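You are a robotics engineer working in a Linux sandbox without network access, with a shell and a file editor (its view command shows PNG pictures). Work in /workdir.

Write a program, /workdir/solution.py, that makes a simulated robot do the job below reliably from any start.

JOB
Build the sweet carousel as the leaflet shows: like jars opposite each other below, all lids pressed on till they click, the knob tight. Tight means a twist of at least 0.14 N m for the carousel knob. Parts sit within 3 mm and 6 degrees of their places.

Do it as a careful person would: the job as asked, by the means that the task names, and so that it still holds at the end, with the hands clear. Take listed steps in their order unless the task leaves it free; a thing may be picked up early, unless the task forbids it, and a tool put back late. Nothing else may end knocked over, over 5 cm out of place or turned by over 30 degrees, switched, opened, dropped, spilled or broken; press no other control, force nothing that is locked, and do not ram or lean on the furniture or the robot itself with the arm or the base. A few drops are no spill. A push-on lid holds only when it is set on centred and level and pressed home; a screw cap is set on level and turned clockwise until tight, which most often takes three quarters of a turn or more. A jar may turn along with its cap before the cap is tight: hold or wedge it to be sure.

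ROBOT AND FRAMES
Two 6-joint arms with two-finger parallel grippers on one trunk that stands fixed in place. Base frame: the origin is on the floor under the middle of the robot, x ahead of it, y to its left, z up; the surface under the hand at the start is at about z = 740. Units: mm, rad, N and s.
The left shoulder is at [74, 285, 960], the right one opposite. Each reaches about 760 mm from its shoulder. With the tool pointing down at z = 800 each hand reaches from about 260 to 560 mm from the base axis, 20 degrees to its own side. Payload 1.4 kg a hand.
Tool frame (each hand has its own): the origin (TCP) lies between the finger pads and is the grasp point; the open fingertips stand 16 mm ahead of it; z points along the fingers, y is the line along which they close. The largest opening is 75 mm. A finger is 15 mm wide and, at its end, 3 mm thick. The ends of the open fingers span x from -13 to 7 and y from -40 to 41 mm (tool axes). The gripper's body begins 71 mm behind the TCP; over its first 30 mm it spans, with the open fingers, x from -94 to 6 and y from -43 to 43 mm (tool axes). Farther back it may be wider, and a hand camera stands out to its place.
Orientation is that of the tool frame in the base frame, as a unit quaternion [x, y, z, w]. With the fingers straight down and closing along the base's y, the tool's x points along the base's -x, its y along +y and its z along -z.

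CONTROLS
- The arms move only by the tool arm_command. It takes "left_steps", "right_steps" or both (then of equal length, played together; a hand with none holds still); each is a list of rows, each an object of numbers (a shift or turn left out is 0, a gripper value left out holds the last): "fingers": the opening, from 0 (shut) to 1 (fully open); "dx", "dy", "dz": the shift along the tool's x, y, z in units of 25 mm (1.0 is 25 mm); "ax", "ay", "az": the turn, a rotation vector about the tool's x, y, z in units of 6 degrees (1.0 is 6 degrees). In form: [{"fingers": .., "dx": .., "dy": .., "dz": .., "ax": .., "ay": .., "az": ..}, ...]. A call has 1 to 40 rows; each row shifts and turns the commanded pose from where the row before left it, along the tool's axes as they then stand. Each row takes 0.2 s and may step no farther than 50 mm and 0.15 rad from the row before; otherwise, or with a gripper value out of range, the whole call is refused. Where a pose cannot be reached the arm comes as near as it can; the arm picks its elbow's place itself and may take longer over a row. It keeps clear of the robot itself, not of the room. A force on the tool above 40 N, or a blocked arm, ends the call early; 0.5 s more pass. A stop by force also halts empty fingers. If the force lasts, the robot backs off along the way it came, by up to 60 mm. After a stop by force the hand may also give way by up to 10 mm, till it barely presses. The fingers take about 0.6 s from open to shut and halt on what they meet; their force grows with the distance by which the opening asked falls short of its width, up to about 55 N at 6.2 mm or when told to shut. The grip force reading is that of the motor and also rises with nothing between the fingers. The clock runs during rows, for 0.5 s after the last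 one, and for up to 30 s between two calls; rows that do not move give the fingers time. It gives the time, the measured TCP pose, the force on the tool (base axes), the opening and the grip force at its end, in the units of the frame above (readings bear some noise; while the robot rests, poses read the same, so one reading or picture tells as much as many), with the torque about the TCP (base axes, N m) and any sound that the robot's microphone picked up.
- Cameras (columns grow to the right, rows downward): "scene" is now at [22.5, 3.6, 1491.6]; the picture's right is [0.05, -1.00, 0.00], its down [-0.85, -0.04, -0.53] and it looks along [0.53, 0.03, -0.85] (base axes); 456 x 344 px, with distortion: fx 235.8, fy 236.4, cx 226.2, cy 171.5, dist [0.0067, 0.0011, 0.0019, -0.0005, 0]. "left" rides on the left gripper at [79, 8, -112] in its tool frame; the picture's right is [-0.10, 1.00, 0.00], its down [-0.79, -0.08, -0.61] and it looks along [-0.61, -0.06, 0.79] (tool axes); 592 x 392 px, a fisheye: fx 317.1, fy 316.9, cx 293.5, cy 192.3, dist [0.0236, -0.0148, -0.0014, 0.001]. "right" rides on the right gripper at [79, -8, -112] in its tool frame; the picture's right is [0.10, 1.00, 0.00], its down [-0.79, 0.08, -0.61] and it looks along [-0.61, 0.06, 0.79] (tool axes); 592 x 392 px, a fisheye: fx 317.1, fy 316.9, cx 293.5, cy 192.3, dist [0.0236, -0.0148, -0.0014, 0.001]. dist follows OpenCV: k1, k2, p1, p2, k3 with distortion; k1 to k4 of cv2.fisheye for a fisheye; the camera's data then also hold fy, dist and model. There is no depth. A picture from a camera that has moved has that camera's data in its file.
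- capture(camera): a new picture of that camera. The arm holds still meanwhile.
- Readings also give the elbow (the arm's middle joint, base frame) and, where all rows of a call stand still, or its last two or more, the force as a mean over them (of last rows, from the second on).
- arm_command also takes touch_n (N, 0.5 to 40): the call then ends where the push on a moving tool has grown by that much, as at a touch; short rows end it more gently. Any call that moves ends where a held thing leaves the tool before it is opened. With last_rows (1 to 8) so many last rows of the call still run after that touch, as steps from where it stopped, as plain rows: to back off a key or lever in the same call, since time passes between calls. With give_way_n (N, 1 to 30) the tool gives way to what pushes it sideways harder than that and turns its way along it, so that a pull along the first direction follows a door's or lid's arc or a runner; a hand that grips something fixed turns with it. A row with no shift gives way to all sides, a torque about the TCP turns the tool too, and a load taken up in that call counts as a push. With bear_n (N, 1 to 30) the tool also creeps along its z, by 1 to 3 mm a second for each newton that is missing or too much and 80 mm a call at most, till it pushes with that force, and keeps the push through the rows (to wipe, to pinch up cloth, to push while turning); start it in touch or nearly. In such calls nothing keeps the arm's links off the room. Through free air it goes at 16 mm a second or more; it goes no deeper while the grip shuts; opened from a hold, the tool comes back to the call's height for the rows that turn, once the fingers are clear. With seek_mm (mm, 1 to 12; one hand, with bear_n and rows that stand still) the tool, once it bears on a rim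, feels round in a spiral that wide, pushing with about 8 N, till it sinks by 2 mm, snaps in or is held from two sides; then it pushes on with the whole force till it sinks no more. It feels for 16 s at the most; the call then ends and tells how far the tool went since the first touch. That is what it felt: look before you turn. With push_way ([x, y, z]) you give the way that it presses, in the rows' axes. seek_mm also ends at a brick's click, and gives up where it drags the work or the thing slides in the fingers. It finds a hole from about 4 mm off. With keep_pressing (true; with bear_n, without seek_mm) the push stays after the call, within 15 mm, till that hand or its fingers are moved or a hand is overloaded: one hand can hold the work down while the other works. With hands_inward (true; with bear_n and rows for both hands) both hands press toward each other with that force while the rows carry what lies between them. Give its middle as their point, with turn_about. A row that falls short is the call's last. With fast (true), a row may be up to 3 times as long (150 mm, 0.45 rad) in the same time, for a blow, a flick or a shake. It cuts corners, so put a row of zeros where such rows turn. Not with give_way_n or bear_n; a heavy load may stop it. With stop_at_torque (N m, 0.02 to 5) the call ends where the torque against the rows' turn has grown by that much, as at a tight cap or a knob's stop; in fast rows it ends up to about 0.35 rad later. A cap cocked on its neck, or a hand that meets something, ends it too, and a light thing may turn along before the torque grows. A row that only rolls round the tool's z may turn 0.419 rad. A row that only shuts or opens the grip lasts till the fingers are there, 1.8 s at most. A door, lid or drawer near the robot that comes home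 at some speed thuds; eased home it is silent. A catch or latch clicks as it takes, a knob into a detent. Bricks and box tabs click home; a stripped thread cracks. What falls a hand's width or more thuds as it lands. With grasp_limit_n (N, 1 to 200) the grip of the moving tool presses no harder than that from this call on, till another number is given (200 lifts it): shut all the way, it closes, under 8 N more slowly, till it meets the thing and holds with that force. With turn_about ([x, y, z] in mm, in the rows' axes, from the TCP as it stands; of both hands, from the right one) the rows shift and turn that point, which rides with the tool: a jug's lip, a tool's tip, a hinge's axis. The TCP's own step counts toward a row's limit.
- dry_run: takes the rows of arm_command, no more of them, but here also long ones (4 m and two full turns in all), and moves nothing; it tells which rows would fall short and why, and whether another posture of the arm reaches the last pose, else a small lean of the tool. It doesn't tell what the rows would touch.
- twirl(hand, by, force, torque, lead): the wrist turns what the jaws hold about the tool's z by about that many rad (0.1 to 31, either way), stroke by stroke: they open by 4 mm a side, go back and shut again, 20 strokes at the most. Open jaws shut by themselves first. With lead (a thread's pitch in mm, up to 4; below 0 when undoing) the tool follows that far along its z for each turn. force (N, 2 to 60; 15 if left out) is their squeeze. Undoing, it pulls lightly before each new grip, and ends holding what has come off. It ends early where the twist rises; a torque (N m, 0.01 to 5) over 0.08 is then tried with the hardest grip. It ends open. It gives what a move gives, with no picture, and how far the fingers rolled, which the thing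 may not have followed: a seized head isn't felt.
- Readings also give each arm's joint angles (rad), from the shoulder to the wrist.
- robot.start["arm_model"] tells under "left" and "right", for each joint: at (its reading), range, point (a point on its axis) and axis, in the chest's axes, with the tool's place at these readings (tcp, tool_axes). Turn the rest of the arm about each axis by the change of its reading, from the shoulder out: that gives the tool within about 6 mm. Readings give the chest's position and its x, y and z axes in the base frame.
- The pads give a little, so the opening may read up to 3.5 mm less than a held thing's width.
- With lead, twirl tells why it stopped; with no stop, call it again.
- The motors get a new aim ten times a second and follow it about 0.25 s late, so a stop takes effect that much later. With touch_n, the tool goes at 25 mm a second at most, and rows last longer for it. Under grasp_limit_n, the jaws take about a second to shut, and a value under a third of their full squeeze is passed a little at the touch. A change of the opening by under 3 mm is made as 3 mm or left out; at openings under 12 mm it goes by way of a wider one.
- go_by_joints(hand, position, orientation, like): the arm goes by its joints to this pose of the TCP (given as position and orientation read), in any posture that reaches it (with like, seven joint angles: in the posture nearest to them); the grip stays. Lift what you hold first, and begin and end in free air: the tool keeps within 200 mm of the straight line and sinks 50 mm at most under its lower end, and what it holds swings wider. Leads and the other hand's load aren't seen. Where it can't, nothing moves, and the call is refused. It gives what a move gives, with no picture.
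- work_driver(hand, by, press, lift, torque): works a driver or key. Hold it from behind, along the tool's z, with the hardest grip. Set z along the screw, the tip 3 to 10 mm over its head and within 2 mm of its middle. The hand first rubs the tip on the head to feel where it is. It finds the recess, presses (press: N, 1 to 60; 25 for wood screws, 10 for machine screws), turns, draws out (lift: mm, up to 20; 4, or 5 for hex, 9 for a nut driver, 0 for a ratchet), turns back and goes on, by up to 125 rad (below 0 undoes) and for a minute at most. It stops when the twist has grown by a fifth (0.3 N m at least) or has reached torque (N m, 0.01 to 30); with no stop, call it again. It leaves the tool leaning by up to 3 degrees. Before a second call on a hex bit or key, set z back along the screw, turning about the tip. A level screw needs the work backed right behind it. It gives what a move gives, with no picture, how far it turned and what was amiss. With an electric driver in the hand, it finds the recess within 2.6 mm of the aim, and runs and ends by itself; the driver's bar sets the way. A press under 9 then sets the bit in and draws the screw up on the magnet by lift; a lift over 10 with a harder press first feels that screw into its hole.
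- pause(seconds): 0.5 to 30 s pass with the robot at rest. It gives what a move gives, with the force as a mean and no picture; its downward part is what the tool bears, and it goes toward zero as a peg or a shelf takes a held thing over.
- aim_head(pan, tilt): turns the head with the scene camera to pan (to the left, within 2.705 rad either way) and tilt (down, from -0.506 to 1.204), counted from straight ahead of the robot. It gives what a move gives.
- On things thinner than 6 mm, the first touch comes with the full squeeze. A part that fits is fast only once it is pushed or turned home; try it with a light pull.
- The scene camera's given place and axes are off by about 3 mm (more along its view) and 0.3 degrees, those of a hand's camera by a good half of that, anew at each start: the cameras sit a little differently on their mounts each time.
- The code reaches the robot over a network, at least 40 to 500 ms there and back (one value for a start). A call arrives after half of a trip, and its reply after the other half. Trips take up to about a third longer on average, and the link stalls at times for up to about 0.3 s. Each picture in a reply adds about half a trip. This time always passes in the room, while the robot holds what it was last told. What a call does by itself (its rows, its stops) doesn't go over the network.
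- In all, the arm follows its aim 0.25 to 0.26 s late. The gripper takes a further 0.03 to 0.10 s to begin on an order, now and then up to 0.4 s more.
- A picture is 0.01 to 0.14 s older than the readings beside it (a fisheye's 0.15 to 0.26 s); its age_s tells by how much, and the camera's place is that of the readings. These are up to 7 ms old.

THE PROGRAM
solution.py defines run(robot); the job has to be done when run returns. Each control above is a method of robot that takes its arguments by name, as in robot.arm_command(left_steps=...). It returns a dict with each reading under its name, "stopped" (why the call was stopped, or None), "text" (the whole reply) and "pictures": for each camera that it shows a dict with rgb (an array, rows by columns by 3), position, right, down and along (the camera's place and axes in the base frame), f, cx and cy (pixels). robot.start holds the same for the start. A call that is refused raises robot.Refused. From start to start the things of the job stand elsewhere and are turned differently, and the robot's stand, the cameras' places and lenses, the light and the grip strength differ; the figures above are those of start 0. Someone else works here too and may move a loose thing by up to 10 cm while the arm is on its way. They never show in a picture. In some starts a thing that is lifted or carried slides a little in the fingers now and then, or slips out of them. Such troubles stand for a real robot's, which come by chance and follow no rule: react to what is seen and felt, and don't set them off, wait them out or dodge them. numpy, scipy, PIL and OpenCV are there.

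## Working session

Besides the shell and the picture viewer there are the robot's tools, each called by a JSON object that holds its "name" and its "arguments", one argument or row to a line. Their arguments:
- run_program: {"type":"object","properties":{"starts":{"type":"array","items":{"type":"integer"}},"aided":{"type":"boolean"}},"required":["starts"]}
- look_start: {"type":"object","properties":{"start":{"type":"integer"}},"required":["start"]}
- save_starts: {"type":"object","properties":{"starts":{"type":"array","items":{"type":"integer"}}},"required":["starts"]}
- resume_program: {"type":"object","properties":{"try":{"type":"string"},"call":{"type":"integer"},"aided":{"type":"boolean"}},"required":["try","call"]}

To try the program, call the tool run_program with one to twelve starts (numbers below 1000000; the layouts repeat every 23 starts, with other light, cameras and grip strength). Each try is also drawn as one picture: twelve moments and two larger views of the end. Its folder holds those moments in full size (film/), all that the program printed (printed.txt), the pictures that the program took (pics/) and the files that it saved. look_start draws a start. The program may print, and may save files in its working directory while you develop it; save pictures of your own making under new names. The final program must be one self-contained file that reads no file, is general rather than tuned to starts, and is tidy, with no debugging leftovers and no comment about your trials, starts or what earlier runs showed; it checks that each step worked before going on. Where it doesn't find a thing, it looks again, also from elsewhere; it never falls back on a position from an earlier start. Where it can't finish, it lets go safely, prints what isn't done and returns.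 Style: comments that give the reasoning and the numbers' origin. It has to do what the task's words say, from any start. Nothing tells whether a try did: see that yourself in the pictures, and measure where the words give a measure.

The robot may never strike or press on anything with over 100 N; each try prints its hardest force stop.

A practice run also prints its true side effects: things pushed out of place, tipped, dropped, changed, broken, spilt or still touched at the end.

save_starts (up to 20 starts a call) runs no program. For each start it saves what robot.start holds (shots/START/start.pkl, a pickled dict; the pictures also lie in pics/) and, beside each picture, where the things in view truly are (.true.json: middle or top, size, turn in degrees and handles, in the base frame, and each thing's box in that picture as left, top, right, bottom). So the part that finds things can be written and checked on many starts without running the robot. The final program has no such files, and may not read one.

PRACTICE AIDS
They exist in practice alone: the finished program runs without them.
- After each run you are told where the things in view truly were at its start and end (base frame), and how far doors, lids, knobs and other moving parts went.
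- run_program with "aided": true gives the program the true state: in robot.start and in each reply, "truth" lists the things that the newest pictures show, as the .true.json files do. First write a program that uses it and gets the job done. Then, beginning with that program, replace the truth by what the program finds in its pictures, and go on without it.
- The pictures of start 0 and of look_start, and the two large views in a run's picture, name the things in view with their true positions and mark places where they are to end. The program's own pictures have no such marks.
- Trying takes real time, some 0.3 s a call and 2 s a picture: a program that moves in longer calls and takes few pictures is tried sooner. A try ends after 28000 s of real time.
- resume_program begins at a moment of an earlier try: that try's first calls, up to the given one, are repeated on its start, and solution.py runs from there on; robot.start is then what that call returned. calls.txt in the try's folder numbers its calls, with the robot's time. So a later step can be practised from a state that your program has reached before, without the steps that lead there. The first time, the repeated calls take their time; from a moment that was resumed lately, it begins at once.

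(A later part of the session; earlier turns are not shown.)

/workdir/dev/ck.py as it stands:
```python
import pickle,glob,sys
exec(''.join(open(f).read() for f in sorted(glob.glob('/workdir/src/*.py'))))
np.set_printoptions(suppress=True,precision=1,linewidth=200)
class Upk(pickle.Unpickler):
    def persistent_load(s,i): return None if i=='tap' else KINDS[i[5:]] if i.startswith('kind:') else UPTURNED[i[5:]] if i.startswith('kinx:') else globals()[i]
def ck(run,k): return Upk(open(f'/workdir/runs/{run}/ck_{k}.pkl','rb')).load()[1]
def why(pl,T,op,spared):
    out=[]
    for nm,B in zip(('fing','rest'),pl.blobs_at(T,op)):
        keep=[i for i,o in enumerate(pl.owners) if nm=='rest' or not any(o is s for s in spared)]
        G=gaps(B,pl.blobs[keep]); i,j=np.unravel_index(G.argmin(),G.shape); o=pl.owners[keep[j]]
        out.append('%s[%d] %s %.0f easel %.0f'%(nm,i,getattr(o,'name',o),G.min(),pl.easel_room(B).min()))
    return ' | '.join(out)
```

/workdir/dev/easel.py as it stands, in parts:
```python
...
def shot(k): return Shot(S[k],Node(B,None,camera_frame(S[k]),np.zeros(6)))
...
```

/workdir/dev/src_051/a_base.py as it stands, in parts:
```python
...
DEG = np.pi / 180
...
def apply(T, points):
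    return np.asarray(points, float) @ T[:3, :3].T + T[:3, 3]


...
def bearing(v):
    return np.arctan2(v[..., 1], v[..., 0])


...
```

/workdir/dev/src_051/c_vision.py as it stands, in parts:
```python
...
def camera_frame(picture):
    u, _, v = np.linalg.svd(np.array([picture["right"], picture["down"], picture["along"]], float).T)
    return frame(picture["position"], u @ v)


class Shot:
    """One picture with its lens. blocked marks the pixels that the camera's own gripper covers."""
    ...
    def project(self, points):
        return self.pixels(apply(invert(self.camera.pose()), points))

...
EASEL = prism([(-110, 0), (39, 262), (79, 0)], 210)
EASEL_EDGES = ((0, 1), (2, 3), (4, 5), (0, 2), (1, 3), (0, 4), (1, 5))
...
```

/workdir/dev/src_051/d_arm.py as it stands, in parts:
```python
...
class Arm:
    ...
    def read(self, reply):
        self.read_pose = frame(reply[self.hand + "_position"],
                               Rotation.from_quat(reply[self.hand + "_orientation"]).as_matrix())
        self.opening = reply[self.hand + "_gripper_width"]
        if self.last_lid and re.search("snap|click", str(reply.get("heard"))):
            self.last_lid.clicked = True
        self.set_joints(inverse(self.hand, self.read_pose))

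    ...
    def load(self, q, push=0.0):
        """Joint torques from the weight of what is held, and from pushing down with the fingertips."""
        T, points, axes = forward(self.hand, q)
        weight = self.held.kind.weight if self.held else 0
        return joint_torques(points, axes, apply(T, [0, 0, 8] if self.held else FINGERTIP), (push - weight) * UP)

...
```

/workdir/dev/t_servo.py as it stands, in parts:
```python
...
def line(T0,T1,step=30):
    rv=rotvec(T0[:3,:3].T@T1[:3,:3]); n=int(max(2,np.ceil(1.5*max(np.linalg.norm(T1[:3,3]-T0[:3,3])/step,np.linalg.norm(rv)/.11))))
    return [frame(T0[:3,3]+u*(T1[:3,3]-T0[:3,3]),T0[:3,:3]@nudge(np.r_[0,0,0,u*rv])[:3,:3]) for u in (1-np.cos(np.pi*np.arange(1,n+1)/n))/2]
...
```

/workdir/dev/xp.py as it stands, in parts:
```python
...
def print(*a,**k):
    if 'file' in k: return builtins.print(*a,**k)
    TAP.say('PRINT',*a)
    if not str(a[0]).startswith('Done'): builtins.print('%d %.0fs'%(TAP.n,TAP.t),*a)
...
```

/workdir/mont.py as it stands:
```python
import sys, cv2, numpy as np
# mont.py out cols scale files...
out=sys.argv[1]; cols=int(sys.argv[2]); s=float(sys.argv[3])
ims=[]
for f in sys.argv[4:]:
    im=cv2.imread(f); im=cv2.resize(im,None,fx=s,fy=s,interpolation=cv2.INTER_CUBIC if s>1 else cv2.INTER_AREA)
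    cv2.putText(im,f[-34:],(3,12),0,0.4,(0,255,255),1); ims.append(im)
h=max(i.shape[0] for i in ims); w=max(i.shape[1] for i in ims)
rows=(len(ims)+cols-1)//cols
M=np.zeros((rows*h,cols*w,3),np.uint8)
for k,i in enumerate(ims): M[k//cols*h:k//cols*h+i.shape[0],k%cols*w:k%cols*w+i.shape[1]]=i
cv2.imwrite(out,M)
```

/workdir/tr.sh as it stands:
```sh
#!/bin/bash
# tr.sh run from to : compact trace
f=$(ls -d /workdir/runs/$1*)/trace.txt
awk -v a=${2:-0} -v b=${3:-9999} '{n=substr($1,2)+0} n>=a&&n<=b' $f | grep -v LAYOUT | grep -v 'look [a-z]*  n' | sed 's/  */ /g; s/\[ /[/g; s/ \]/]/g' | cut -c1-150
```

{"name": "run_program", "arguments": {
  "starts": [72,84,85,86,87,88,89,90,91,92,93,94],
  "aided": true
}}

```text
start 72: the program ran to its end; ended at 1483 s after 601 calls; force stops 0; side effects: none; picture: runs/051_start72/film.png
truly, at the start (base frame, mm): carousel foot middle [510.0, 93.0, 850.0], turned -88.0 degrees; nylon washer middle [306.0, 11.0, 744.0], turned -45.0 degrees; large carousel tier middle [418.0, 506.0, 755.0], turned 83.0 degrees; lemon drop jar middle [503.0, -133.0, 774.0], turned 49.0 degrees; grape drop jar middle [595.0, -141.0, 774.0], turned -25.0 degrees; lemon drop jar middle [598.0, -240.0, 774.0], turned -69.0 degrees; grape drop jar middle [486.0, -358.0, 774.0], turned -95.0 degrees; small carousel tier middle [400.0, 280.0, 770.0], turned -84.0 degrees; mint drop jar middle [539.0, -48.0, 768.0], turned -94.0 degrees; mint drop jar middle [410.0, -219.0, 768.0], turned -158.0 degrees; mint drop jar middle [501.0, -255.0, 768.0], turned -138.0 degrees; spindle sleeve middle [676.0, 73.0, 777.0], turned -28.0 degrees; large jar lid middle [377.0, 126.0, 747.0], turned 54.0 degrees; large jar lid middle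 [404.0, -136.0, 747.0], turned 153.0 degrees; large jar lid middle [360.0, -302.0, 747.0], turned -67.0 degrees; large jar lid middle [309.0, -140.0, 747.0], turned 62.0 degrees
truly, at the end (base frame, mm): large carousel tier middle [511.0, 93.0, 798.0], turned 167.0 degrees; lemon drop jar middle [457.0, 58.0, 820.0], turned 175.0 degrees; grape drop jar middle [478.0, 147.0, 820.0], turned -150.0 degrees; small carousel tier middle [511.0, 92.0, 918.0], turned -35.0 degrees; mint drop jar middle [551.0, 125.0, 919.0], turned 123.0 degrees; mint drop jar middle [462.0, 111.0, 919.0], turned -53.0 degrees; mint drop jar middle [521.0, 41.0, 919.0], turned 19.0 degrees; large jar lid middle [478.0, 147.0, 853.0], turned -131.0 degrees; large jar lid middle [457.0, 58.0, 853.0], turned 53.0 degrees; small jar lid middle [521.0, 41.0, 947.0], turned 28.0 degrees; small jar lid middle [462.0, 111.0, 946.0], turned 68.0 degrees; small jar lid middle [551.0, 125.0, 946.0], turned -84.0 degrees; carousel knob middle [510.0, 93.0, 965.0], turned 173.0 degrees
601 1483s end

start 84: the program ran to its end; ended at 1454 s after 641 calls; force stops 0; side effects: none; picture: runs/051_start84/film.png
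truly, at the start (base frame, mm): carousel foot middle [601.0, 144.0, 850.0], turned -94.0 degrees; nylon washer middle [365.0, -63.0, 744.0], turned 138.0 degrees; large carousel tier middle [487.0, 540.0, 755.0], turned -72.0 degrees; lemon drop jar middle [590.0, 273.0, 774.0], turned 5.0 degrees; grape drop jar middle [557.0, -46.0, 774.0], turned 11.0 degrees; lemon drop jar middle [650.0, -94.0, 774.0], turned -15.0 degrees; grape drop jar middle [618.0, -172.0, 774.0], turned -90.0 degrees; small carousel tier middle [416.0, 307.0, 770.0], turned -92.0 degrees; mint drop jar middle [411.0, 39.0, 768.0], turned 131.0 degrees; mint drop jar middle [407.0, -138.0, 768.0], turned 161.0 degrees; mint drop jar middle [578.0, -312.0, 768.0], turned -99.0 degrees; spindle sleeve middle [547.0, 361.0, 777.0], turned 9.0 degrees; large jar lid middle [471.0, 139.0, 747.0], turned 0.0 degrees; large jar lid middle [330.0, 147.0, 747.0], turned -165.0 degrees; large jar lid middle [473.0, -65.0, 747.0], turned 13.0 degrees; large jar lid middle [638.0, 17.0, 747.0], turned -137.0 degrees
truly, at the end (base frame, mm): large carousel tier middle [601.0, 144.0, 798.0], turned 14.0 degrees; lemon drop jar middle [569.0, 90.0, 821.0], turned 142.0 degrees; lemon drop jar middle [633.0, 198.0, 820.0], turned -145.0 degrees; grape drop jar middle [547.0, 178.0, 820.0], turned -103.0 degrees; small carousel tier middle [601.0, 144.0, 918.0], turned -158.0 degrees; mint drop jar middle [552.0, 164.0, 919.0], turned 146.0 degrees; mint drop jar middle [643.0, 174.0, 919.0], turned 115.0 degrees; mint drop jar middle [607.0, 92.0, 920.0], turned -8.0 degrees; large jar lid middle [547.0, 178.0, 853.0], turned 22.0 degrees; large jar lid middle [569.0, 90.0, 854.0], turned -87.0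 degrees; small jar lid middle [607.0, 92.0, 947.0], turned -37.0 degrees; small jar lid middle [643.0, 175.0, 946.0], turned -81.0 degrees; small jar lid middle [551.0, 164.0, 946.0], turned 63.0 degrees; carousel knob middle [601.0, 144.0, 965.0], turned 64.0 degrees
641 1454s end

start 85: the program ran to its end; ended at 1438 s after 605 calls; force stops 0; side effects: none; picture: runs/051_start85/film.png
truly, at the start (base frame, mm): carousel foot middle [522.0, 182.0, 850.0], turned -90.0 degrees; nylon washer middle [376.0, 509.0, 744.0], turned 20.0 degrees; large carousel tier middle [522.0, 530.0, 755.0], turned -95.0 degrees; lemon drop jar middle [522.0, 366.0, 774.0], turned 18.0 degrees; grape drop jar middle [613.0, -80.0, 774.0], turned 168.0 degrees; lemon drop jar middle [326.0, -154.0, 774.0], turned -90.0 degrees; grape drop jar middle [596.0, -180.0, 774.0], turned -77.0 degrees; small carousel tier middle [353.0, 369.0, 770.0], turned -91.0 degrees; mint drop jar middle [316.0, 101.0, 768.0], turned -122.0 degrees; mint drop jar middle [696.0, 175.0, 768.0], turned 17.0 degrees; mint drop jar middle [517.0, -271.0, 768.0], turned 41.0 degrees; spindle sleeve middle [313.0, 191.0, 777.0], turned 46.0 degrees; large jar lid middle [530.0, 17.0, 747.0], turned 178.0 degrees; large jar lid middle [414.0, -278.0, 747.0], turned -7.0 degrees; large jar lid middle [418.0, -12.0, 747.0], turned 155.0 degrees; large jar lid middle [450.0, -123.0, 747.0], turned -49.0 degrees
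truly, at the end (base frame, mm): large carousel tier middle [523.0, 181.0, 798.0], turned -144.0 degrees; lemon drop jar middle [461.0, 191.0, 820.0], turned 15.0 degrees; grape drop jar middle [533.0, 243.0, 820.0], turned -167.0 degrees; grape drop jar middle [513.0, 119.0, 820.0], turned 10.0 degrees; small carousel tier middle [523.0, 181.0, 918.0], turned -65.0 degrees; mint drop jar middle [506.0, 132.0, 919.0], turned -49.0 degrees; mint drop jar middle [490.0, 223.0, 919.0], turned -97.0 degrees; mint drop jar middle [575.0, 189.0, 919.0], turned -146.0 degrees; large jar lid middle [532.0, 244.0, 853.0], turned -91.0 degrees; large jar lid middle [461.0, 191.0, 853.0], turned -42.0 degrees; large jar lid middle [513.0, 119.0, 854.0], turned 70.0 degrees; small jar lid middle [490.0, 223.0, 946.0], turned -36.0 degrees; small jar lid middle [575.0, 190.0, 947.0], turned 153.0 degrees; small jar lid middle [506.0, 132.0, 947.0], turned 98.0 degrees; carousel knob middle [523.0, 182.0, 965.0], turned -105.0 degrees
605 1438s end

start 86: the program ran to its end; ended at 1333 s after 584 calls; force stops 0; side effects: none; picture: runs/051_start86/film.png
truly, at the start (base frame, mm): carousel foot middle [536.0, 136.0, 850.0], turned -100.0 degrees; nylon washer middle [375.0, 76.0, 744.0], turned -91.0 degrees; large carousel tier middle [419.0, 526.0, 755.0], turned 0.0 degrees; lemon drop jar middle [369.0, -14.0, 774.0], turned 65.0 degrees; grape drop jar middle [607.0, -42.0, 774.0], turned 11.0 degrees; lemon drop jar middle [578.0, -133.0, 774.0], turned 146.0 degrees; grape drop jar middle [606.0, -215.0, 774.0], turned -93.0 degrees; small carousel tier middle [383.0, 328.0, 770.0], turned -90.0 degrees; mint drop jar middle [515.0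, -13.0, 768.0], turned -97.0 degrees; mint drop jar middle [463.0, -144.0, 768.0], turned -119.0 degrees; mint drop jar middle [584.0, -338.0, 768.0], turned 106.0 degrees; spindle sleeve middle [604.0, 323.0, 777.0], turned -162.0 degrees; large jar lid middle [536.0, 341.0, 747.0], turned 99.0 degrees; large jar lid middle [444.0, 2.0, 747.0], turned 86.0 degrees; large jar lid middle [429.0, -252.0, 747.0], turned 40.0 degrees; large jar lid middle [412.0, 134.0, 747.0], turned 1.0 degrees
truly, at the end (base frame, mm): large carousel tier middle [537.0, 136.0, 798.0], turned -152.0 degrees; lemon drop jar middle [556.0, 196.0, 820.0], turned 26.0 degrees; grape drop jar middle [477.0, 155.0, 820.0], turned 26.0 degrees; lemon drop jar middle [519.0, 76.0, 820.0], turned -127.0 degrees; small carousel tier middle [537.0, 136.0, 918.0], turned -27.0 degrees; mint drop jar middle [571.0, 176.0, 919.0], turned 149.0 degrees; mint drop jar middle [486.0, 148.0, 919.0], turned -6.0 degrees; mint drop jar middle [555.0, 87.0, 919.0], turned -64.0 degrees; large jar lid middle [477.0, 155.0, 853.0], turned 156.0 degrees; large jar lid middle [519.0, 76.0, 854.0], turned -169.0 degrees; large jar lid middle [556.0, 196.0, 853.0], turned -93.0 degrees; small jar lid middle [486.0, 148.0, 946.0], turned 66.0 degrees; small jar lid middle [555.0, 87.0, 946.0], turned -63.0 degrees; small jar lid middle [571.0, 176.0, 946.0], turned 37.0 degrees; carousel knob middle [537.0, 136.0, 965.0], turned -67.0 degrees
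584 1333s end

start 87: the program ran to its end; ended at 1301 s after 569 calls; force stops 0; side effects: none; picture: runs/051_start87/film.png
truly, at the start (base frame, mm): carousel foot middle [565.0, -8.0, 850.0], turned -84.0 degrees; nylon washer middle [423.0, -4.0, 744.0], turned 145.0 degrees; large carousel tier middle [562.0, 342.0, 755.0], turned -83.0 degrees; lemon drop jar middle [539.0, -145.0, 774.0], turned -125.0 degrees; grape drop jar middle [548.0, -324.0, 774.0], turned 70.0 degrees; lemon drop jar middle [652.0, -337.0, 774.0], turned -70.0 degrees; grape drop jar middle [600.0, -502.0, 774.0], turned -51.0 degrees; small carousel tier middle [425.0, 168.0, 770.0], turned -90.0 degrees; mint drop jar middle [521.0, -230.0, 768.0], turned 8.0 degrees; mint drop jar middle [368.0, -150.0, 768.0], turned 82.0 degrees; mint drop jar middle [478.0, -466.0, 768.0], turned -132.0 degrees; spindle sleeve middle [610.0, 120.0, 777.0], turned -99.0 degrees; large jar lid middle [391.0, -80.0, 747.0], turned -1.0 degrees; large jar lid middle [667.0, -240.0, 747.0], turned -20.0 degrees; large jar lid middle [346.0, -227.0, 747.0], turned 169.0 degrees; large jar lid middle [419.0, -362.0, 747.0], turned -94.0 degrees
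truly, at the end (base frame, mm): carousel foot middle [565.0, -8.0, 850.0], turned -84.0 degrees; large carousel tier middle [566.0, -9.0, 798.0], turned -104.0 degrees; lemon drop jar middle [599.0, -63.0, 820.0], turned -112.0 degrees; grape drop jar middle [511.0, -42.0, 820.0], turned 100.0 degrees; lemon drop jar middle [534.0, 46.0, 820.0], turned -74.0 degrees; grape drop jar middle [620.0, 25.0, 821.0], turned -158.0 degrees; small carousel tier middle [566.0, -8.0, 918.0], turned -99.0 degrees; mint drop jar middle [524.0, -40.0, 919.0], turned 103.0 degrees; mint drop jar middle [561.0, 45.0, 920.0], turned 156.0 degrees; mint drop jar middle [614.0, -28.0, 919.0], turned 102.0 degrees; spindle sleeve middle [566.0, -8.0, 850.0], turned -118.0 degrees; large jar lid middle [534.0, 46.0, 854.0], turned -59.0 degrees; large jar lid middle [511.0, -42.0, 853.0], turned 167.0 degrees; large jar lid middle [620.0, 25.0, 854.0], turned 133.0 degrees; small jar lid middle [561.0, 44.0, 947.0], turned -106.0 degrees; small jar lid middle [524.0, -40.0, 946.0], turned 123.0 degrees
569 1301s end

start 88: the program ran to its end; ended at 1344 s after 384 calls; force stops 0; side effects: none; picture: runs/051_start88/film.png
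truly, at the start (base frame, mm): carousel foot middle [521.0, 181.0, 850.0], turned -83.0 degrees; nylon washer middle [593.0, 386.0, 744.0], turned -177.0 degrees; large carousel tier middle [479.0, 572.0, 755.0], turned -91.0 degrees; lemon drop jar middle [609.0, 51.0, 774.0], turned -85.0 degrees; grape drop jar middle [603.0, -67.0, 774.0], turned -98.0 degrees; lemon drop jar middle [620.0, -159.0, 774.0], turned 23.0 degrees; grape drop jar middle [605.0, -292.0, 774.0], turned -22.0 degrees; small carousel tier middle [375.0, 368.0, 770.0], turned -90.0 degrees; mint drop jar middle [462.0, 46.0, 768.0], turned -134.0 degrees; mint drop jar middle [316.0, -123.0, 768.0], turned 19.0 degrees; mint drop jar middle [516.0, -99.0, 768.0], turned 30.0 degrees; spindle sleeve middle [636.0, 190.0, 777.0], turned 113.0 degrees; large jar lid middle [308.0, -232.0, 747.0], turned 36.0 degrees; large jar lid middle [381.0, 26.0, 747.0], turned 138.0 degrees; large jar lid middle [417.0, -269.0, 747.0], turned 165.0 degrees; large jar lid middle [423.0, -192.0, 747.0], turned -165.0 degrees
truly, at the end (base frame, mm): carousel foot middle [521.0, 181.0, 850.0], turned -83.0 degrees; large carousel tier middle [521.0, 181.0, 798.0], turned 125.0 degrees; lemon drop jar middle [533.0, 243.0, 820.0], turned -130.0 degrees; grape drop jar middle [585.0, 170.0, 820.0], turned 69.0 degrees; lemon drop jar middle [511.0, 117.0, 820.0], turned 28.0 degrees; grape drop jar middle [459.0, 192.0, 820.0], turned -10.0 degrees; small carousel tier middle [375.0, 368.0, 770.0], turned -90.0 degrees; mint drop jar middle [462.0, 46.0, 768.0], turned -134.0 degrees; mint drop jar middle [316.0, -123.0, 768.0], turned 19.0 degrees; mint drop jar middle [516.0, -99.0, 768.0], turned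 30.0 degrees; spindle sleeve middle [521.0, 181.0, 850.0], turned 110.0 degrees; large jar lid middle [459.0, 192.0, 853.0], turned -16.0 degrees; large jar lid middle [585.0, 170.0, 854.0], turned -62.0 degrees; large jar lid middle [533.0, 243.0, 853.0], turned 68.0 degrees; large jar lid middle [511.0, 117.0, 854.0], turned 9.0 degrees; small jar lid middle [365.0, 207.0, 747.0], turned 143.0 degrees
58 179s Trying again, as the left arm was stopped: stopped in row 6 (left hand): the held thing left the tool; the commanded pose is now the measured one.
166 506s Trying again, as the left arm has no free way.
166 506s Trying again, as the left arm has no free way.
346 1045s Trying again, as no arm can bring the small tier to its place.
348 1051s Trying again, as no arm can bring the small tier to its place.
350 1057s Trying again, as no arm can bring the small tier to its place.
364 1153s Trying again, as the left arm has no free way.
369 1216s Trying again, as the left arm has no free way.
374 1266s Trying again, as the left arm has no free way.
374 1266s Trying again, as the left arm has no free way.
379 1306s Trying again, as the left arm has no free way.
384 1343s GIVING UP the left arm has no free way
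384 1343s While clearing the hands: the left arm has no free way.
384 1343s end

start 89: the program ran to its end; ended at 1416 s after 604 calls; force stops 0; side effects: none; picture: runs/051_start89/film.png
truly, at the start (base frame, mm): carousel foot middle [524.0, 93.0, 850.0], turned -92.0 degrees; nylon washer middle [399.0, 57.0, 744.0], turned 48.0 degrees; large carousel tier middle [555.0, 431.0, 755.0], turned -95.0 degrees; lemon drop jar middle [622.0, -36.0, 774.0], turned -107.0 degrees; grape drop jar middle [641.0, -137.0, 774.0], turned -92.0 degrees; lemon drop jar middle [612.0, -218.0, 774.0], turned -77.0 degrees; grape drop jar middle [470.0, -42.0, 774.0], turned 42.0 degrees; small carousel tier middle [425.0, 268.0, 770.0], turned -90.0 degrees; mint drop jar middle [382.0, 125.0, 768.0], turned -153.0 degrees; mint drop jar middle [562.0, -311.0, 768.0], turned 102.0 degrees; mint drop jar middle [445.0, -326.0, 768.0], turned -168.0 degrees; spindle sleeve middle [603.0, 207.0, 777.0], turned -148.0 degrees; large jar lid middle [450.0, -204.0, 747.0], turned -139.0 degrees; large jar lid middle [365.0, -106.0, 747.0], turned -65.0 degrees; large jar lid middle [535.0, -176.0, 747.0], turned -13.0 degrees; large jar lid middle [516.0, -387.0, 747.0], turned -103.0 degrees
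truly, at the end (base frame, mm): large carousel tier middle [524.0, 92.0, 798.0], turned -176.0 degrees; lemon drop jar middle [566.0, 140.0, 820.0], turned 117.0 degrees; grape drop jar middle [477.0, 135.0, 820.0], turned -66.0 degrees; lemon drop jar middle [482.0, 45.0, 820.0], turned -20.0 degrees; small carousel tier middle [524.0, 92.0, 918.0], turned -32.0 degrees; mint drop jar middle [475.0, 109.0, 919.0], turned -72.0 degrees; mint drop jar middle [537.0, 41.0, 919.0], turned -71.0 degrees; mint drop jar middle [562.0, 129.0, 919.0], turned 115.0 degrees; large jar lid middle [477.0, 135.0, 853.0], turned -160.0 degrees; large jar lid middle [482.0, 45.0, 853.0], turned -41.0 degrees; small jar lid middle [537.0, 41.0, 947.0], turned -47.0 degrees; small jar lid middle [562.0, 129.0, 946.0], turned 64.0 degrees; small jar lid middle [475.0, 109.0, 946.0], turned 166.0 degrees; carousel knob middle [524.0, 93.0, 965.0], turned 98.0 degrees
604 1416s end

start 90: the program ran to its end; ended at 1083 s after 360 calls; force stops 0; side effects: none; picture: runs/051_start90/film.png
truly, at the start (base frame, mm): carousel foot middle [507.0, 82.0, 850.0], turned -94.0 degrees; nylon washer middle [474.0, 229.0, 744.0], turned -171.0 degrees; large carousel tier middle [488.0, 362.0, 755.0], turned -90.0 degrees; lemon drop jar middle [554.0, -92.0, 774.0], turned -99.0 degrees; grape drop jar middle [285.0, -389.0, 774.0], turned -163.0 degrees; lemon drop jar middle [453.0, -172.0, 774.0], turned -81.0 degrees; grape drop jar middle [526.0, -377.0, 774.0], turned 149.0 degrees; small carousel tier middle [317.0, 176.0, 770.0], turned -95.0 degrees; mint drop jar middle [473.0, -37.0, 768.0], turned -93.0 degrees; mint drop jar middle [550.0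, -199.0, 768.0], turned 141.0 degrees; mint drop jar middle [240.0, -87.0, 768.0], turned -144.0 degrees; spindle sleeve middle [266.0, 343.0, 777.0], turned 85.0 degrees; large jar lid middle [438.0, -314.0, 747.0], turned -75.0 degrees; large jar lid middle [242.0, 10.0, 747.0], turned 71.0 degrees; large jar lid middle [363.0, -203.0, 747.0], turned 21.0 degrees; large jar lid middle [334.0, -291.0, 747.0], turned 6.0 degrees
truly, at the end (base frame, mm): carousel foot middle [508.0, 83.0, 850.0], turned -95.0 degrees; large carousel tier middle [508.0, 83.0, 798.0], turned -133.0 degrees; lemon drop jar middle [554.0, -92.0, 774.0], turned -99.0 degrees; grape drop jar middle [285.0, -389.0, 774.0], turned -163.0 degrees; lemon drop jar middle [453.0, -172.0, 774.0], turned -81.0 degrees; grape drop jar middle [526.0, -377.0, 774.0], turned 149.0 degrees; small carousel tier middle [317.0, 176.0, 770.0], turned -95.0 degrees; mint drop jar middle [473.0, -37.0, 768.0], turned -93.0 degrees; mint drop jar middle [550.0, -199.0, 768.0], turned 141.0 degrees; mint drop jar middle [240.0, -87.0, 768.0], turned -144.0 degrees; spindle sleeve middle [266.0, 343.0, 777.0], turned 85.0 degrees; large jar lid middle [438.0, -314.0, 747.0], turned -75.0 degrees; large jar lid middle [242.0, 10.0, 747.0], turned 71.0 degrees; large jar lid middle [363.0, -203.0, 747.0], turned 21.0 degrees; large jar lid middle [334.0, -291.0, 747.0], turned 6.0 degrees; small jar lid middle [254.0, -215.0, 747.0], turned -79.0 degrees
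47 148s Starting although it can't find the grape jar, blue lid.
145 422s Trying again, as can't find the grape jar.
176 514s Trying again, as can't find the grape jar.
207 606s Trying again, as can't find the grape jar.
267 810s Trying again, as can't find the grape jar, blue lid.
298 901s Trying again, as can't find the grape jar.
329 993s Trying again, as can't find the grape jar.
360 1083s GIVING UP can't find the grape jar
360 1083s end

start 91: the program ran to its end; ended at 1439 s after 599 calls; force stops 0; side effects: none; picture: runs/051_start91/film.png
truly, at the start (base frame, mm): carousel foot middle [463.0, 184.0, 850.0], turned -89.0 degrees; nylon washer middle [336.0, 187.0, 744.0], turned 2.0 degrees; large carousel tier middle [393.0, 620.0, 755.0], turned 89.0 degrees; lemon drop jar middle [510.0, 48.0, 774.0], turned -95.0 degrees; grape drop jar middle [542.0, -183.0, 774.0], turned 160.0 degrees; lemon drop jar middle [547.0, -87.0, 774.0], turned 4.0 degrees; grape drop jar middle [423.0, 61.0, 774.0], turned -91.0 degrees; small carousel tier middle [402.0, 379.0, 770.0], turned -104.0 degrees; mint drop jar middle [445.0, -34.0, 768.0], turned 6.0 degrees; mint drop jar middle [598.0, -304.0, 768.0], turned -89.0 degrees; mint drop jar middle [286.0, -25.0, 768.0], turned 94.0 degrees; spindle sleeve middle [350.0, 237.0, 777.0], turned -124.0 degrees; large jar lid middle [256.0, 223.0, 747.0], turned -88.0 degrees; large jar lid middle [366.0, -34.0, 747.0], turned -108.0 degrees; large jar lid middle [425.0, -140.0, 747.0], turned 32.0 degrees; large jar lid middle [306.0, -263.0, 747.0], turned -147.0 degrees
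truly, at the end (base frame, mm): large carousel tier middle [463.0, 184.0, 798.0], turned 19.0 degrees; grape drop jar middle [436.0, 126.0, 820.0], turned -152.0 degrees; lemon drop jar middle [406.0, 212.0, 820.0], turned 102.0 degrees; grape drop jar middle [491.0, 240.0, 821.0], turned 119.0 degrees; small carousel tier middle [463.0, 184.0, 918.0], turned 94.0 degrees; mint drop jar middle [498.0, 224.0, 920.0], turned -71.0 degrees; mint drop jar middle [411.0, 195.0, 919.0], turned -108.0 degrees; mint drop jar middle [481.0, 135.0, 919.0], turned -97.0 degrees; large jar lid middle [436.0, 126.0, 853.0], turned 4.0 degrees; large jar lid middle [406.0, 212.0, 853.0], turned -142.0 degrees; small jar lid middle [498.0, 224.0, 947.0], turned 164.0 degrees; small jar lid middle [481.0, 135.0, 946.0], turned -87.0 degrees; small jar lid middle [410.0, 195.0, 946.0], turned -73.0 degrees; carousel knob middle [463.0, 184.0, 965.0], turned 120.0 degrees
599 1439s end

start 92: the program ran to its end; ended at 1351 s after 570 calls; force stops 0; side effects: none; picture: runs/051_start92/film.png
truly, at the start (base frame, mm): carousel foot middle [530.0, -7.0, 850.0], turned -87.0 degrees; nylon washer middle [340.0, 21.0, 744.0], turned 62.0 degrees; large carousel tier middle [510.0, 402.0, 755.0], turned -21.0 degrees; lemon drop jar middle [576.0, 141.0, 774.0], turned -69.0 degrees; grape drop jar middle [609.0, -131.0, 774.0], turned -95.0 degrees; lemon drop jar middle [499.0, -400.0, 774.0], turned -90.0 degrees; grape drop jar middle [559.0, -501.0, 774.0], turned 8.0 degrees; small carousel tier middle [363.0, 173.0, 770.0], turned -90.0 degrees; mint drop jar middle [589.0, -389.0, 768.0], turned -18.0 degrees; mint drop jar middle [530.0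, -186.0, 768.0], turned 95.0 degrees; mint drop jar middle [350.0, -338.0, 768.0], turned 18.0 degrees; spindle sleeve middle [310.0, -91.0, 777.0], turned 125.0 degrees; large jar lid middle [397.0, -143.0, 747.0], turned -179.0 degrees; large jar lid middle [512.0, -280.0, 747.0], turned -71.0 degrees; large jar lid middle [425.0, -243.0, 747.0], turned 22.0 degrees; large jar lid middle [354.0, -422.0, 747.0], turned 66.0 degrees
truly, at the end (base frame, mm): carousel foot middle [531.0, -7.0, 850.0], turned -87.0 degrees; large carousel tier middle [531.0, -7.0, 798.0], turned -26.0 degrees; lemon drop jar middle [471.0, -29.0, 820.0], turned -38.0 degrees; grape drop jar middle [512.0, 54.0, 820.0], turned 72.0 degrees; lemon drop jar middle [591.0, 13.0, 820.0], turned 106.0 degrees; grape drop jar middle [552.0, -67.0, 820.0], turned 89.0 degrees; small carousel tier middle [531.0, -7.0, 918.0], turned -98.0 degrees; mint drop jar middle [490.0, -40.0, 919.0], turned 87.0 degrees; mint drop jar middle [526.0, 45.0, 919.0], turned 147.0 degrees; mint drop jar middle [581.0, -27.0, 919.0], turned -115.0 degrees; spindle sleeve middle [531.0, -7.0, 850.0], turned 76.0 degrees; large jar lid middle [591.0, 13.0, 853.0], turned 123.0 degrees; large jar lid middle [512.0, 54.0, 853.0], turned -101.0 degrees; large jar lid middle [471.0, -29.0, 853.0], turned 85.0 degrees; small jar lid middle [490.0, -40.0, 946.0], turned -40.0 degrees; small jar lid middle [526.0, 45.0, 946.0], turned -45.0 degrees
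570 1351s end

start 93: the program ran to its end; ended at 1405 s after 594 calls; force stops 0; side effects: none; picture: runs/051_start93/film.png
truly, at the start (base frame, mm): carousel foot middle [455.0, 7.0, 850.0], turned -95.0 degrees; nylon washer middle [295.0, -109.0, 744.0], turned -68.0 degrees; large carousel tier middle [393.0, 415.0, 755.0], turned 43.0 degrees; lemon drop jar middle [468.0, -126.0, 774.0], turned -102.0 degrees; grape drop jar middle [508.0, -234.0, 774.0], turned -65.0 degrees; lemon drop jar middle [474.0, -326.0, 774.0], turned -92.0 degrees; grape drop jar middle [503.0, -420.0, 774.0], turned -88.0 degrees; small carousel tier middle [260.0, 171.0, 770.0], turned -89.0 degrees; mint drop jar middle [359.0, -117.0, 768.0], turned 169.0 degrees; mint drop jar middle [332.0, -476.0, 768.0], turned -106.0 degrees; mint drop jar middle [395.0, -242.0, 768.0], turned -63.0 degrees; spindle sleeve middle [437.0, 209.0, 777.0], turned -53.0 degrees; large jar lid middle [293.0, -211.0, 747.0], turned -4.0 degrees; large jar lid middle [277.0, 17.0, 747.0], turned 21.0 degrees; large jar lid middle [386.0, -349.0, 747.0], turned 34.0 degrees; large jar lid middle [225.0, -294.0, 747.0], turned -180.0 degrees
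truly, at the end (base frame, mm): large carousel tier middle [456.0, 7.0, 798.0], turned -3.0 degrees; lemon drop jar middle [502.0, 50.0, 821.0], turned 53.0 degrees; grape drop jar middle [414.0, 54.0, 820.0], turned -57.0 degrees; lemon drop jar middle [410.0, -36.0, 820.0], turned -48.0 degrees; small carousel tier middle [455.0, 7.0, 918.0], turned 60.0 degrees; mint drop jar middle [507.0, 21.0, 919.0], turned 12.0 degrees; mint drop jar middle [420.0, 45.0, 919.0], turned -81.0 degrees; mint drop jar middle [440.0, -45.0, 919.0], turned 83.0 degrees; large jar lid middle [414.0, 54.0, 854.0], turned -74.0 degrees; large jar lid middle [410.0, -36.0, 853.0], turned -80.0 degrees; small jar lid middle [440.0, -45.0, 946.0], turned 169.0 degrees; small jar lid middle [507.0, 21.0, 947.0], turned 77.0 degrees; small jar lid middle [420.0, 45.0, 947.0], turned -117.0 degrees; carousel knob middle [455.0, 7.0, 965.0], turned -3.0 degrees
254 563s Trying again, as the hand stopped short of the white lid.
263 576s Trying again, as the hand stopped short of the white lid.
594 1405s end

start 94: the program ran to its end; ended at 1490 s after 599 calls; force stops 0; side effects: none; picture: runs/051_start94/film.png
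truly, at the start (base frame, mm): carousel foot middle [398.0, 98.0, 850.0], turned -91.0 degrees; nylon washer middle [515.0, 207.0, 744.0], turned 112.0 degrees; large carousel tier middle [390.0, 435.0, 755.0], turned -87.0 degrees; lemon drop jar middle [507.0, -40.0, 774.0], turned -126.0 degrees; grape drop jar middle [448.0, -137.0, 774.0], turned -86.0 degrees; lemon drop jar middle [333.0, -33.0, 774.0], turned 157.0 degrees; grape drop jar middle [469.0, -364.0, 774.0], turned -11.0 degrees; small carousel tier middle [275.0, 268.0, 770.0], turned -90.0 degrees; mint drop jar middle [300.0, -362.0, 768.0], turned 17.0 degrees; mint drop jar middle [353.0, -131.0, 768.0], turned -177.0 degrees; mint drop jar middle [424.0, -250.0, 768.0], turned 121.0 degrees; spindle sleeve middle [426.0, 240.0, 777.0], turned -176.0 degrees; large jar lid middle [271.0, 92.0, 747.0], turned -35.0 degrees; large jar lid middle [251.0, -234.0, 747.0], turned -151.0 degrees; large jar lid middle [506.0, -275.0, 747.0], turned 57.0 degrees; large jar lid middle [332.0, -236.0, 747.0], turned -129.0 degrees
truly, at the end (base frame, mm): large carousel tier middle [469.0, 64.0, 798.0], turned 178.0 degrees; grape drop jar middle [422.0, 21.0, 820.0], turned -94.0 degrees; lemon drop jar middle [426.0, 110.0, 820.0], turned 155.0 degrees; grape drop jar middle [514.0, 108.0, 821.0], turned -124.0 degrees; small carousel tier middle [468.0, 64.0, 918.0], turned 61.0 degrees; mint drop jar middle [431.0, 101.0, 919.0], turned 67.0 degrees; mint drop jar middle [457.0, 13.0, 919.0], turned -26.0 degrees; mint drop jar middle [519.0, 79.0, 919.0], turned -10.0 degrees; large jar lid middle [422.0, 21.0, 853.0], turned 175.0 degrees; large jar lid middle [426.0, 110.0, 854.0], turned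 164.0 degrees; small jar lid middle [519.0, 79.0, 947.0], turned -5.0 degrees; small jar lid middle [457.0, 13.0, 946.0], turned 159.0 degrees; small jar lid middle [431.0, 101.0, 947.0], turned -67.0 degrees; carousel knob middle [468.0, 64.0, 965.0], turned -7.0 degrees
599 1490s end
```

```bash
cd /workdir && ./tr.sh 051_start88 150 175 | cut -c1-200; echo ...; ./tr.sh 051_start88 335 384 | grep -v " lose " | cut -c1-200
```

```text
[150 459s] look right lj1:1.0/0 n 6
[150 459s] inspect [-1.5 -1.5 12.4] sd 0.40 tilt 0.5 err[2.4 3.6 -0.3] t1 err[1.3 3. -0.1] t3
[153 465s] in [1.3 -0.9 -0.3]
[153 465s] lower [0.2 0.1 -0.4] hd 22 q3 0.92
[156 469s] fitted lj1 [-0. -1.1 0.1] tilt 0.6 share 0.97 err[2.3 2.6 -0.2] t2
[156 469s] turn_tier lt0[523 184 783] 131
[159 481s] reach right miss [-1.3 -0.4 -0.3] hd -6 down 50 q3 1.45 err[2.4 2.3 0.6] t2
[161 487s] push 0 [-6.1 -2.1 -3.5] [-5.5 -3.5 0.7]
[161 487s] spin lt0 71
[164 491s] spin lt0 2
[164 491s] fitted gj0 [-0.8 0.2 0.2] tilt 0.1 share 1.00 err[2. 2.5 -0.1] t2
[164 491s] bring left gj1[607 -64 740] 44 seat[503 245 788]
[166 506s] reach left miss [-442.5 -618.8 -217.7] hd 14 down 44 q3 1.68 err[3.7 2.6 0.5] t0
[166 506s] PRINT Trying again, as the left arm has no free way.
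[166 506s] bring left gj1[607 -64 740] 44 seat[503 245 788]
[166 506s] reach left miss [-442.5 -618.8 -217.7] hd 14 down 44 q3 1.68 err[3.7 2.6 0.5] t0
[166 506s] PRINT Trying again, as the left arm has no free way.
[166 506s] turn_tier lt0[522 184 783] 119
[169 540s] look right ff0:0.5/0 n 7
[170 543s] reach right miss [-0.1 1.2 0.2] hd -16 down 50 q3 1.37 err[1.6 1.7 0.1] t2
[172 550s] push 0 [-4.9 -2.6 -1.2] [-3.8 -2.7 1.5]
[172 550s] spin lt0 89
[175 554s] spin lt0 -0
[175 554s] fitted lj0 [-0.3 0.3 0.4] tilt 0.1 share 1.00 err[2. 1.9 0.4] t3
[175 554s] bring right gj1[607 -64 740] 38 seat[460 166 789]
...
[335 1018s] look scene ff0:0.0/0 mj0:0.0/0 mj1:0.5/0 ss0:0.7/0 mj2:0.0/0 n 16
[335 1018s] inspect [-0.3 -1.1 178.7] sd 0.84 tilt 0.3 err[2.2 2.5 0.2] t0 err[1.7 2.5 0.5] t0
[337 1022s] look left ss0:0.8/0 n 1
[338 1022s] look scene ff0:0.0/0 mj0:0.0/0 mj1:0.6/0*30 ss0:0.8/0 mj2:0.0/0 n 16
[338 1022s] inspect [0.5 -0.2 158.3] sd 0.80 tilt 0.2 err[2.1 3.3 -0.2] t0 err[1.7 2.6 0.5] t0
[339 1026s] in [-0.7 0.5 139.9]
[340 1027s] in [0.6 0.9 126.2]
[341 1032s] lower [1. -0.8 -0.1] hd -0 q3 2.13
[344 1036s] look left wl0:0.5/0 mj1:0.0/0*22! n 11
[344 1036s] fitted ss0 [-0.2 -0.2 -0.] tilt 0.9 share 0.86 err[2.5 2.6 0.5] t0
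[344 1036s] PRINT Done the sleeve
[344 1036s] CHECKPOINT 5
[346 1045s] look left ff0:0.0/0 n 12
[346 1045s] PRINT Trying again, as no arm can bring the small tier to its place.
[348 1051s] look left ff0:0.0/0 n 12
[348 1051s] PRINT Trying again, as no arm can bring the small tier to its place.
[350 1057s] look left ff0:0.5/0 n 13
[350 1057s] PRINT Trying again, as no arm can bring the small tier to its place.
[352 1068s] look scene ff0:0.0/0 n 14
[355 1082s] look left mj1:0.8/0*19 n 11
[364 1153s] PRINT Trying again, as the left arm has no free way.
[365 1153s] look scene ff0:0.0/0 mj1:0.0/0 n 11
[369 1216s] PRINT Trying again, as the left arm has no free way.
[370 1216s] look scene ff0:0.0/0 mj0:0.7/0*36 mj1:0.5/0 n 13
[374 1266s] PRINT Trying again, as the left arm has no free way.
[374 1266s] PRINT Trying again, as the left arm has no free way.
[375 1266s] look scene ff0:0.0/0 mj0:0.0/0 mj1:0.5/0 n 12
[379 1306s] PRINT Trying again, as the left arm has no free way.
[380 1306s] look scene ff0:0.0/0 mj1:0.5/0 n 13
[384 1343s] PRINT GIVING UP the left arm has no free way
[384 1343s] PRINT While clearing the hands: the left arm has no free way.
[384 1343s] PRINT end
```

```bash
cd /workdir && ./tr.sh 051_start90 0 50 | cut -c1-260; ls runs/051_start90 | head -20
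```

```text
[4 10s] look scene lt0:0.8/0*999 st0:0.9/0*999 ff0:0.9/0*999 bl0:1.0/0*999 bl1:1.0/0*999 lj0:0.8/0*999 lj1:0.8/0*999 wl0:0.9/0*999 wl1:0.7/0*999 wl2:0
[6 23s] look left lt0:1.0/11 n 12
[8 27s] look left wl2:0.6/0 gj0:1.0/0*999 mj0:1.0/0*999 mj1:0.9/0*999 n 13
[11 41s] look right mj2:0.9/0*999 n 14
[14 45s] look scene mj2:0.0/0 n 12
[18 60s] look scene mj1:0.5/0 mj2:0.0/0 n 17
[20 68s] look left wl1:0.8/10 n 11
[26 85s] look left wl0:0.0/0 n 11
[43 141s] look scene lt0:0.7/1*6 st0:0.9/5*5 ff0:0.9/5*5 bl0:1.0/0*5 bl1:0.8/0*5 lj0:0.8/0*5 lj1:0.9/0*5 wl0:0.8/0*5 wl1:0.7/0*5 wl2:0.7/0*5 wl3:0.7/2
[46 145s] look scene mj2:0.0/0 n 17
[47 148s] PRINT Starting although it can't find the grape jar, blue lid.
[47 148s] CHECKPOINT 0
[47 148s] bring right ww0[474 231 740] 50 seat[508 84 775]
calls.txt
ck_0.pkl
ck_1.pkl
ck_2.pkl
film
film.png
log.pkl
o004.jpg
o006.jpg
o008.jpg
o011.jpg
o013.jpg
o014.jpg
o016.jpg
o018.jpg
o020.jpg
o022.jpg
o024.jpg
o026.jpg
o028.jpg
```

```bash
cd /workdir && grep LAYOUT runs/051_start90/trace.txt | cut -c1-900; ls runs/051_start90/ | grep -E "^o0[2-4]"; python mont.py v/a.png 2 1 runs/051_start90/o004.jpg runs/051_start90/o011.jpg runs/051_start90/o036.jpg runs/051_start90/o038.jpg
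```

```text
[47 148s] LAYOUT [('large tier', [488.0, 365.0]), ('small tier', [318.0, 178.0]), ('foot', [508.0, 84.0]), ('blue lid', [364.0, -110.0]), ('blue lid', [256.0, -214.0]), ('lemon jar', [554.0, -90.0]), ('lemon jar', [454.0, -170.0]), ('white lid', [242.0, 12.0]), ('white lid', [364.0, -202.0]), ('white lid', [440.0, -312.0]), ('white lid', [336.0, -290.0]), ('washer', [474.0, 231.0]), ('knob', [337.0, -48.0]), ('sleeve', [266.0, 344.0]), ('grape jar', [286.0, -388.0]), ('mint jar', [551.0, -197.0]), ('mint jar', [474.0, -36.0]), ('mint jar', [241.0, -86.0])]
o020.jpg
o022.jpg
o024.jpg
o026.jpg
o028.jpg
o031.jpg
o033.jpg
o035.jpg
o037.jpg
o039.jpg
o043.jpg
o046.jpg[ WARN:0@0.014] global loadsave.cpp:275 findDecoder imread_('runs/051_start90/o036.jpg'): can't open/read file: check file path/integrity
Traceback (most recent call last):
  File "/workdir/mont.py", line 6, in <module>
    im=cv2.imread(f); im=cv2.resize(im,None,fx=s,fy=s,interpolation=cv2.INTER_CUBIC if s>1 else cv2.INTER_AREA)
                         ~~~~~~~~~~^^^^^^^^^^^^^^^^^^^^^^^^^^^^^^^^^^^^^^^^^^^^^^^^^^^^^^^^^^^^^^^^^^^^^^^^^^^^
cv2.error: OpenCV(4.12.0) /io/opencv/modules/imgproc/src/resize.cpp:4208: error: (-215:Assertion failed) !ssize.empty() in function 'resize'
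```

View /workdir/v/a.png

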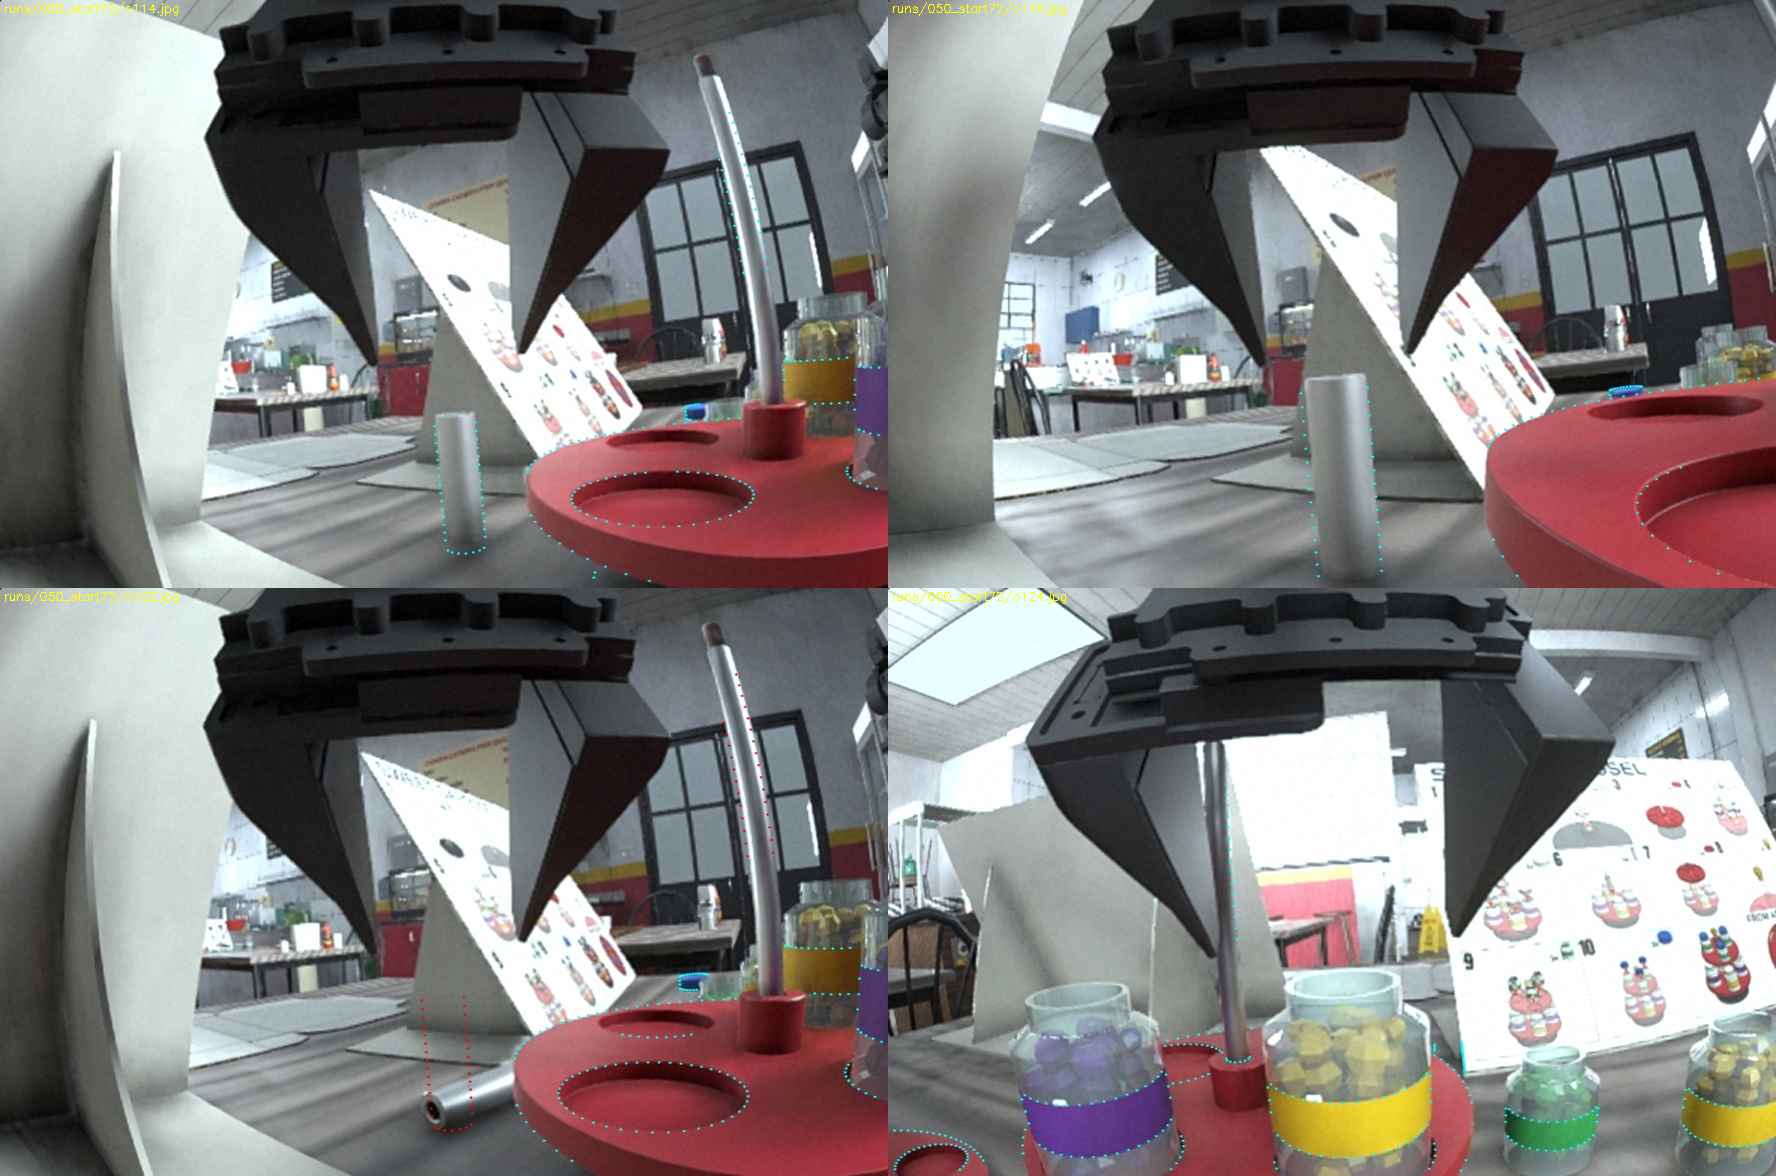

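```bash
cd /workdir && cat > dev/eas.py <<'EOF'
exec(open('/workdir/dev/ck.py').read())
ims=[]
for run in sys.argv[1:]:
    job=ck(run,0); w=job.world
    L=pickle.load(open(f'/workdir/runs/{run}/log.pkl','rb'))
    pic=next(r['pictures']['scene'] for n,k,r in L[1:] if n=='capture')
    w.head.local=camera_frame(pic); shot=Shot(pic,w.scene)
    im=cv2.resize(shot.image[...,::-1].astype(np.uint8),None,fx=2,fy=2,interpolation=cv2.INTER_CUBIC)
    for T in w.easels:
        print(run,T[:3,3],bearing(T[:3,0])/DEG)
        uv=(shot.project(apply(T,EASEL))*2+.5).astype(int)
        for i,j in EASEL_EDGES: cv2.line(im,tuple(uv[i].tolist()),tuple(uv[j].tolist()),(0,0,255),1)
    ims.append(im)
cv2.imwrite('/workdir/v/a.png',np.hstack(ims))
EOF
python dev/eas.py 051_start88 051_start90
```

```text
051_start88 [ 822.4 -116.4  740. ] 5.339223203206086
051_start88 [330.4 547.6 740. ] 179.00588986987276
051_start90 [720.8 325.2 740. ] -0.17180690830041628
051_start90 [ 570.8 -331.8  740. ] 138.82819309169955
```

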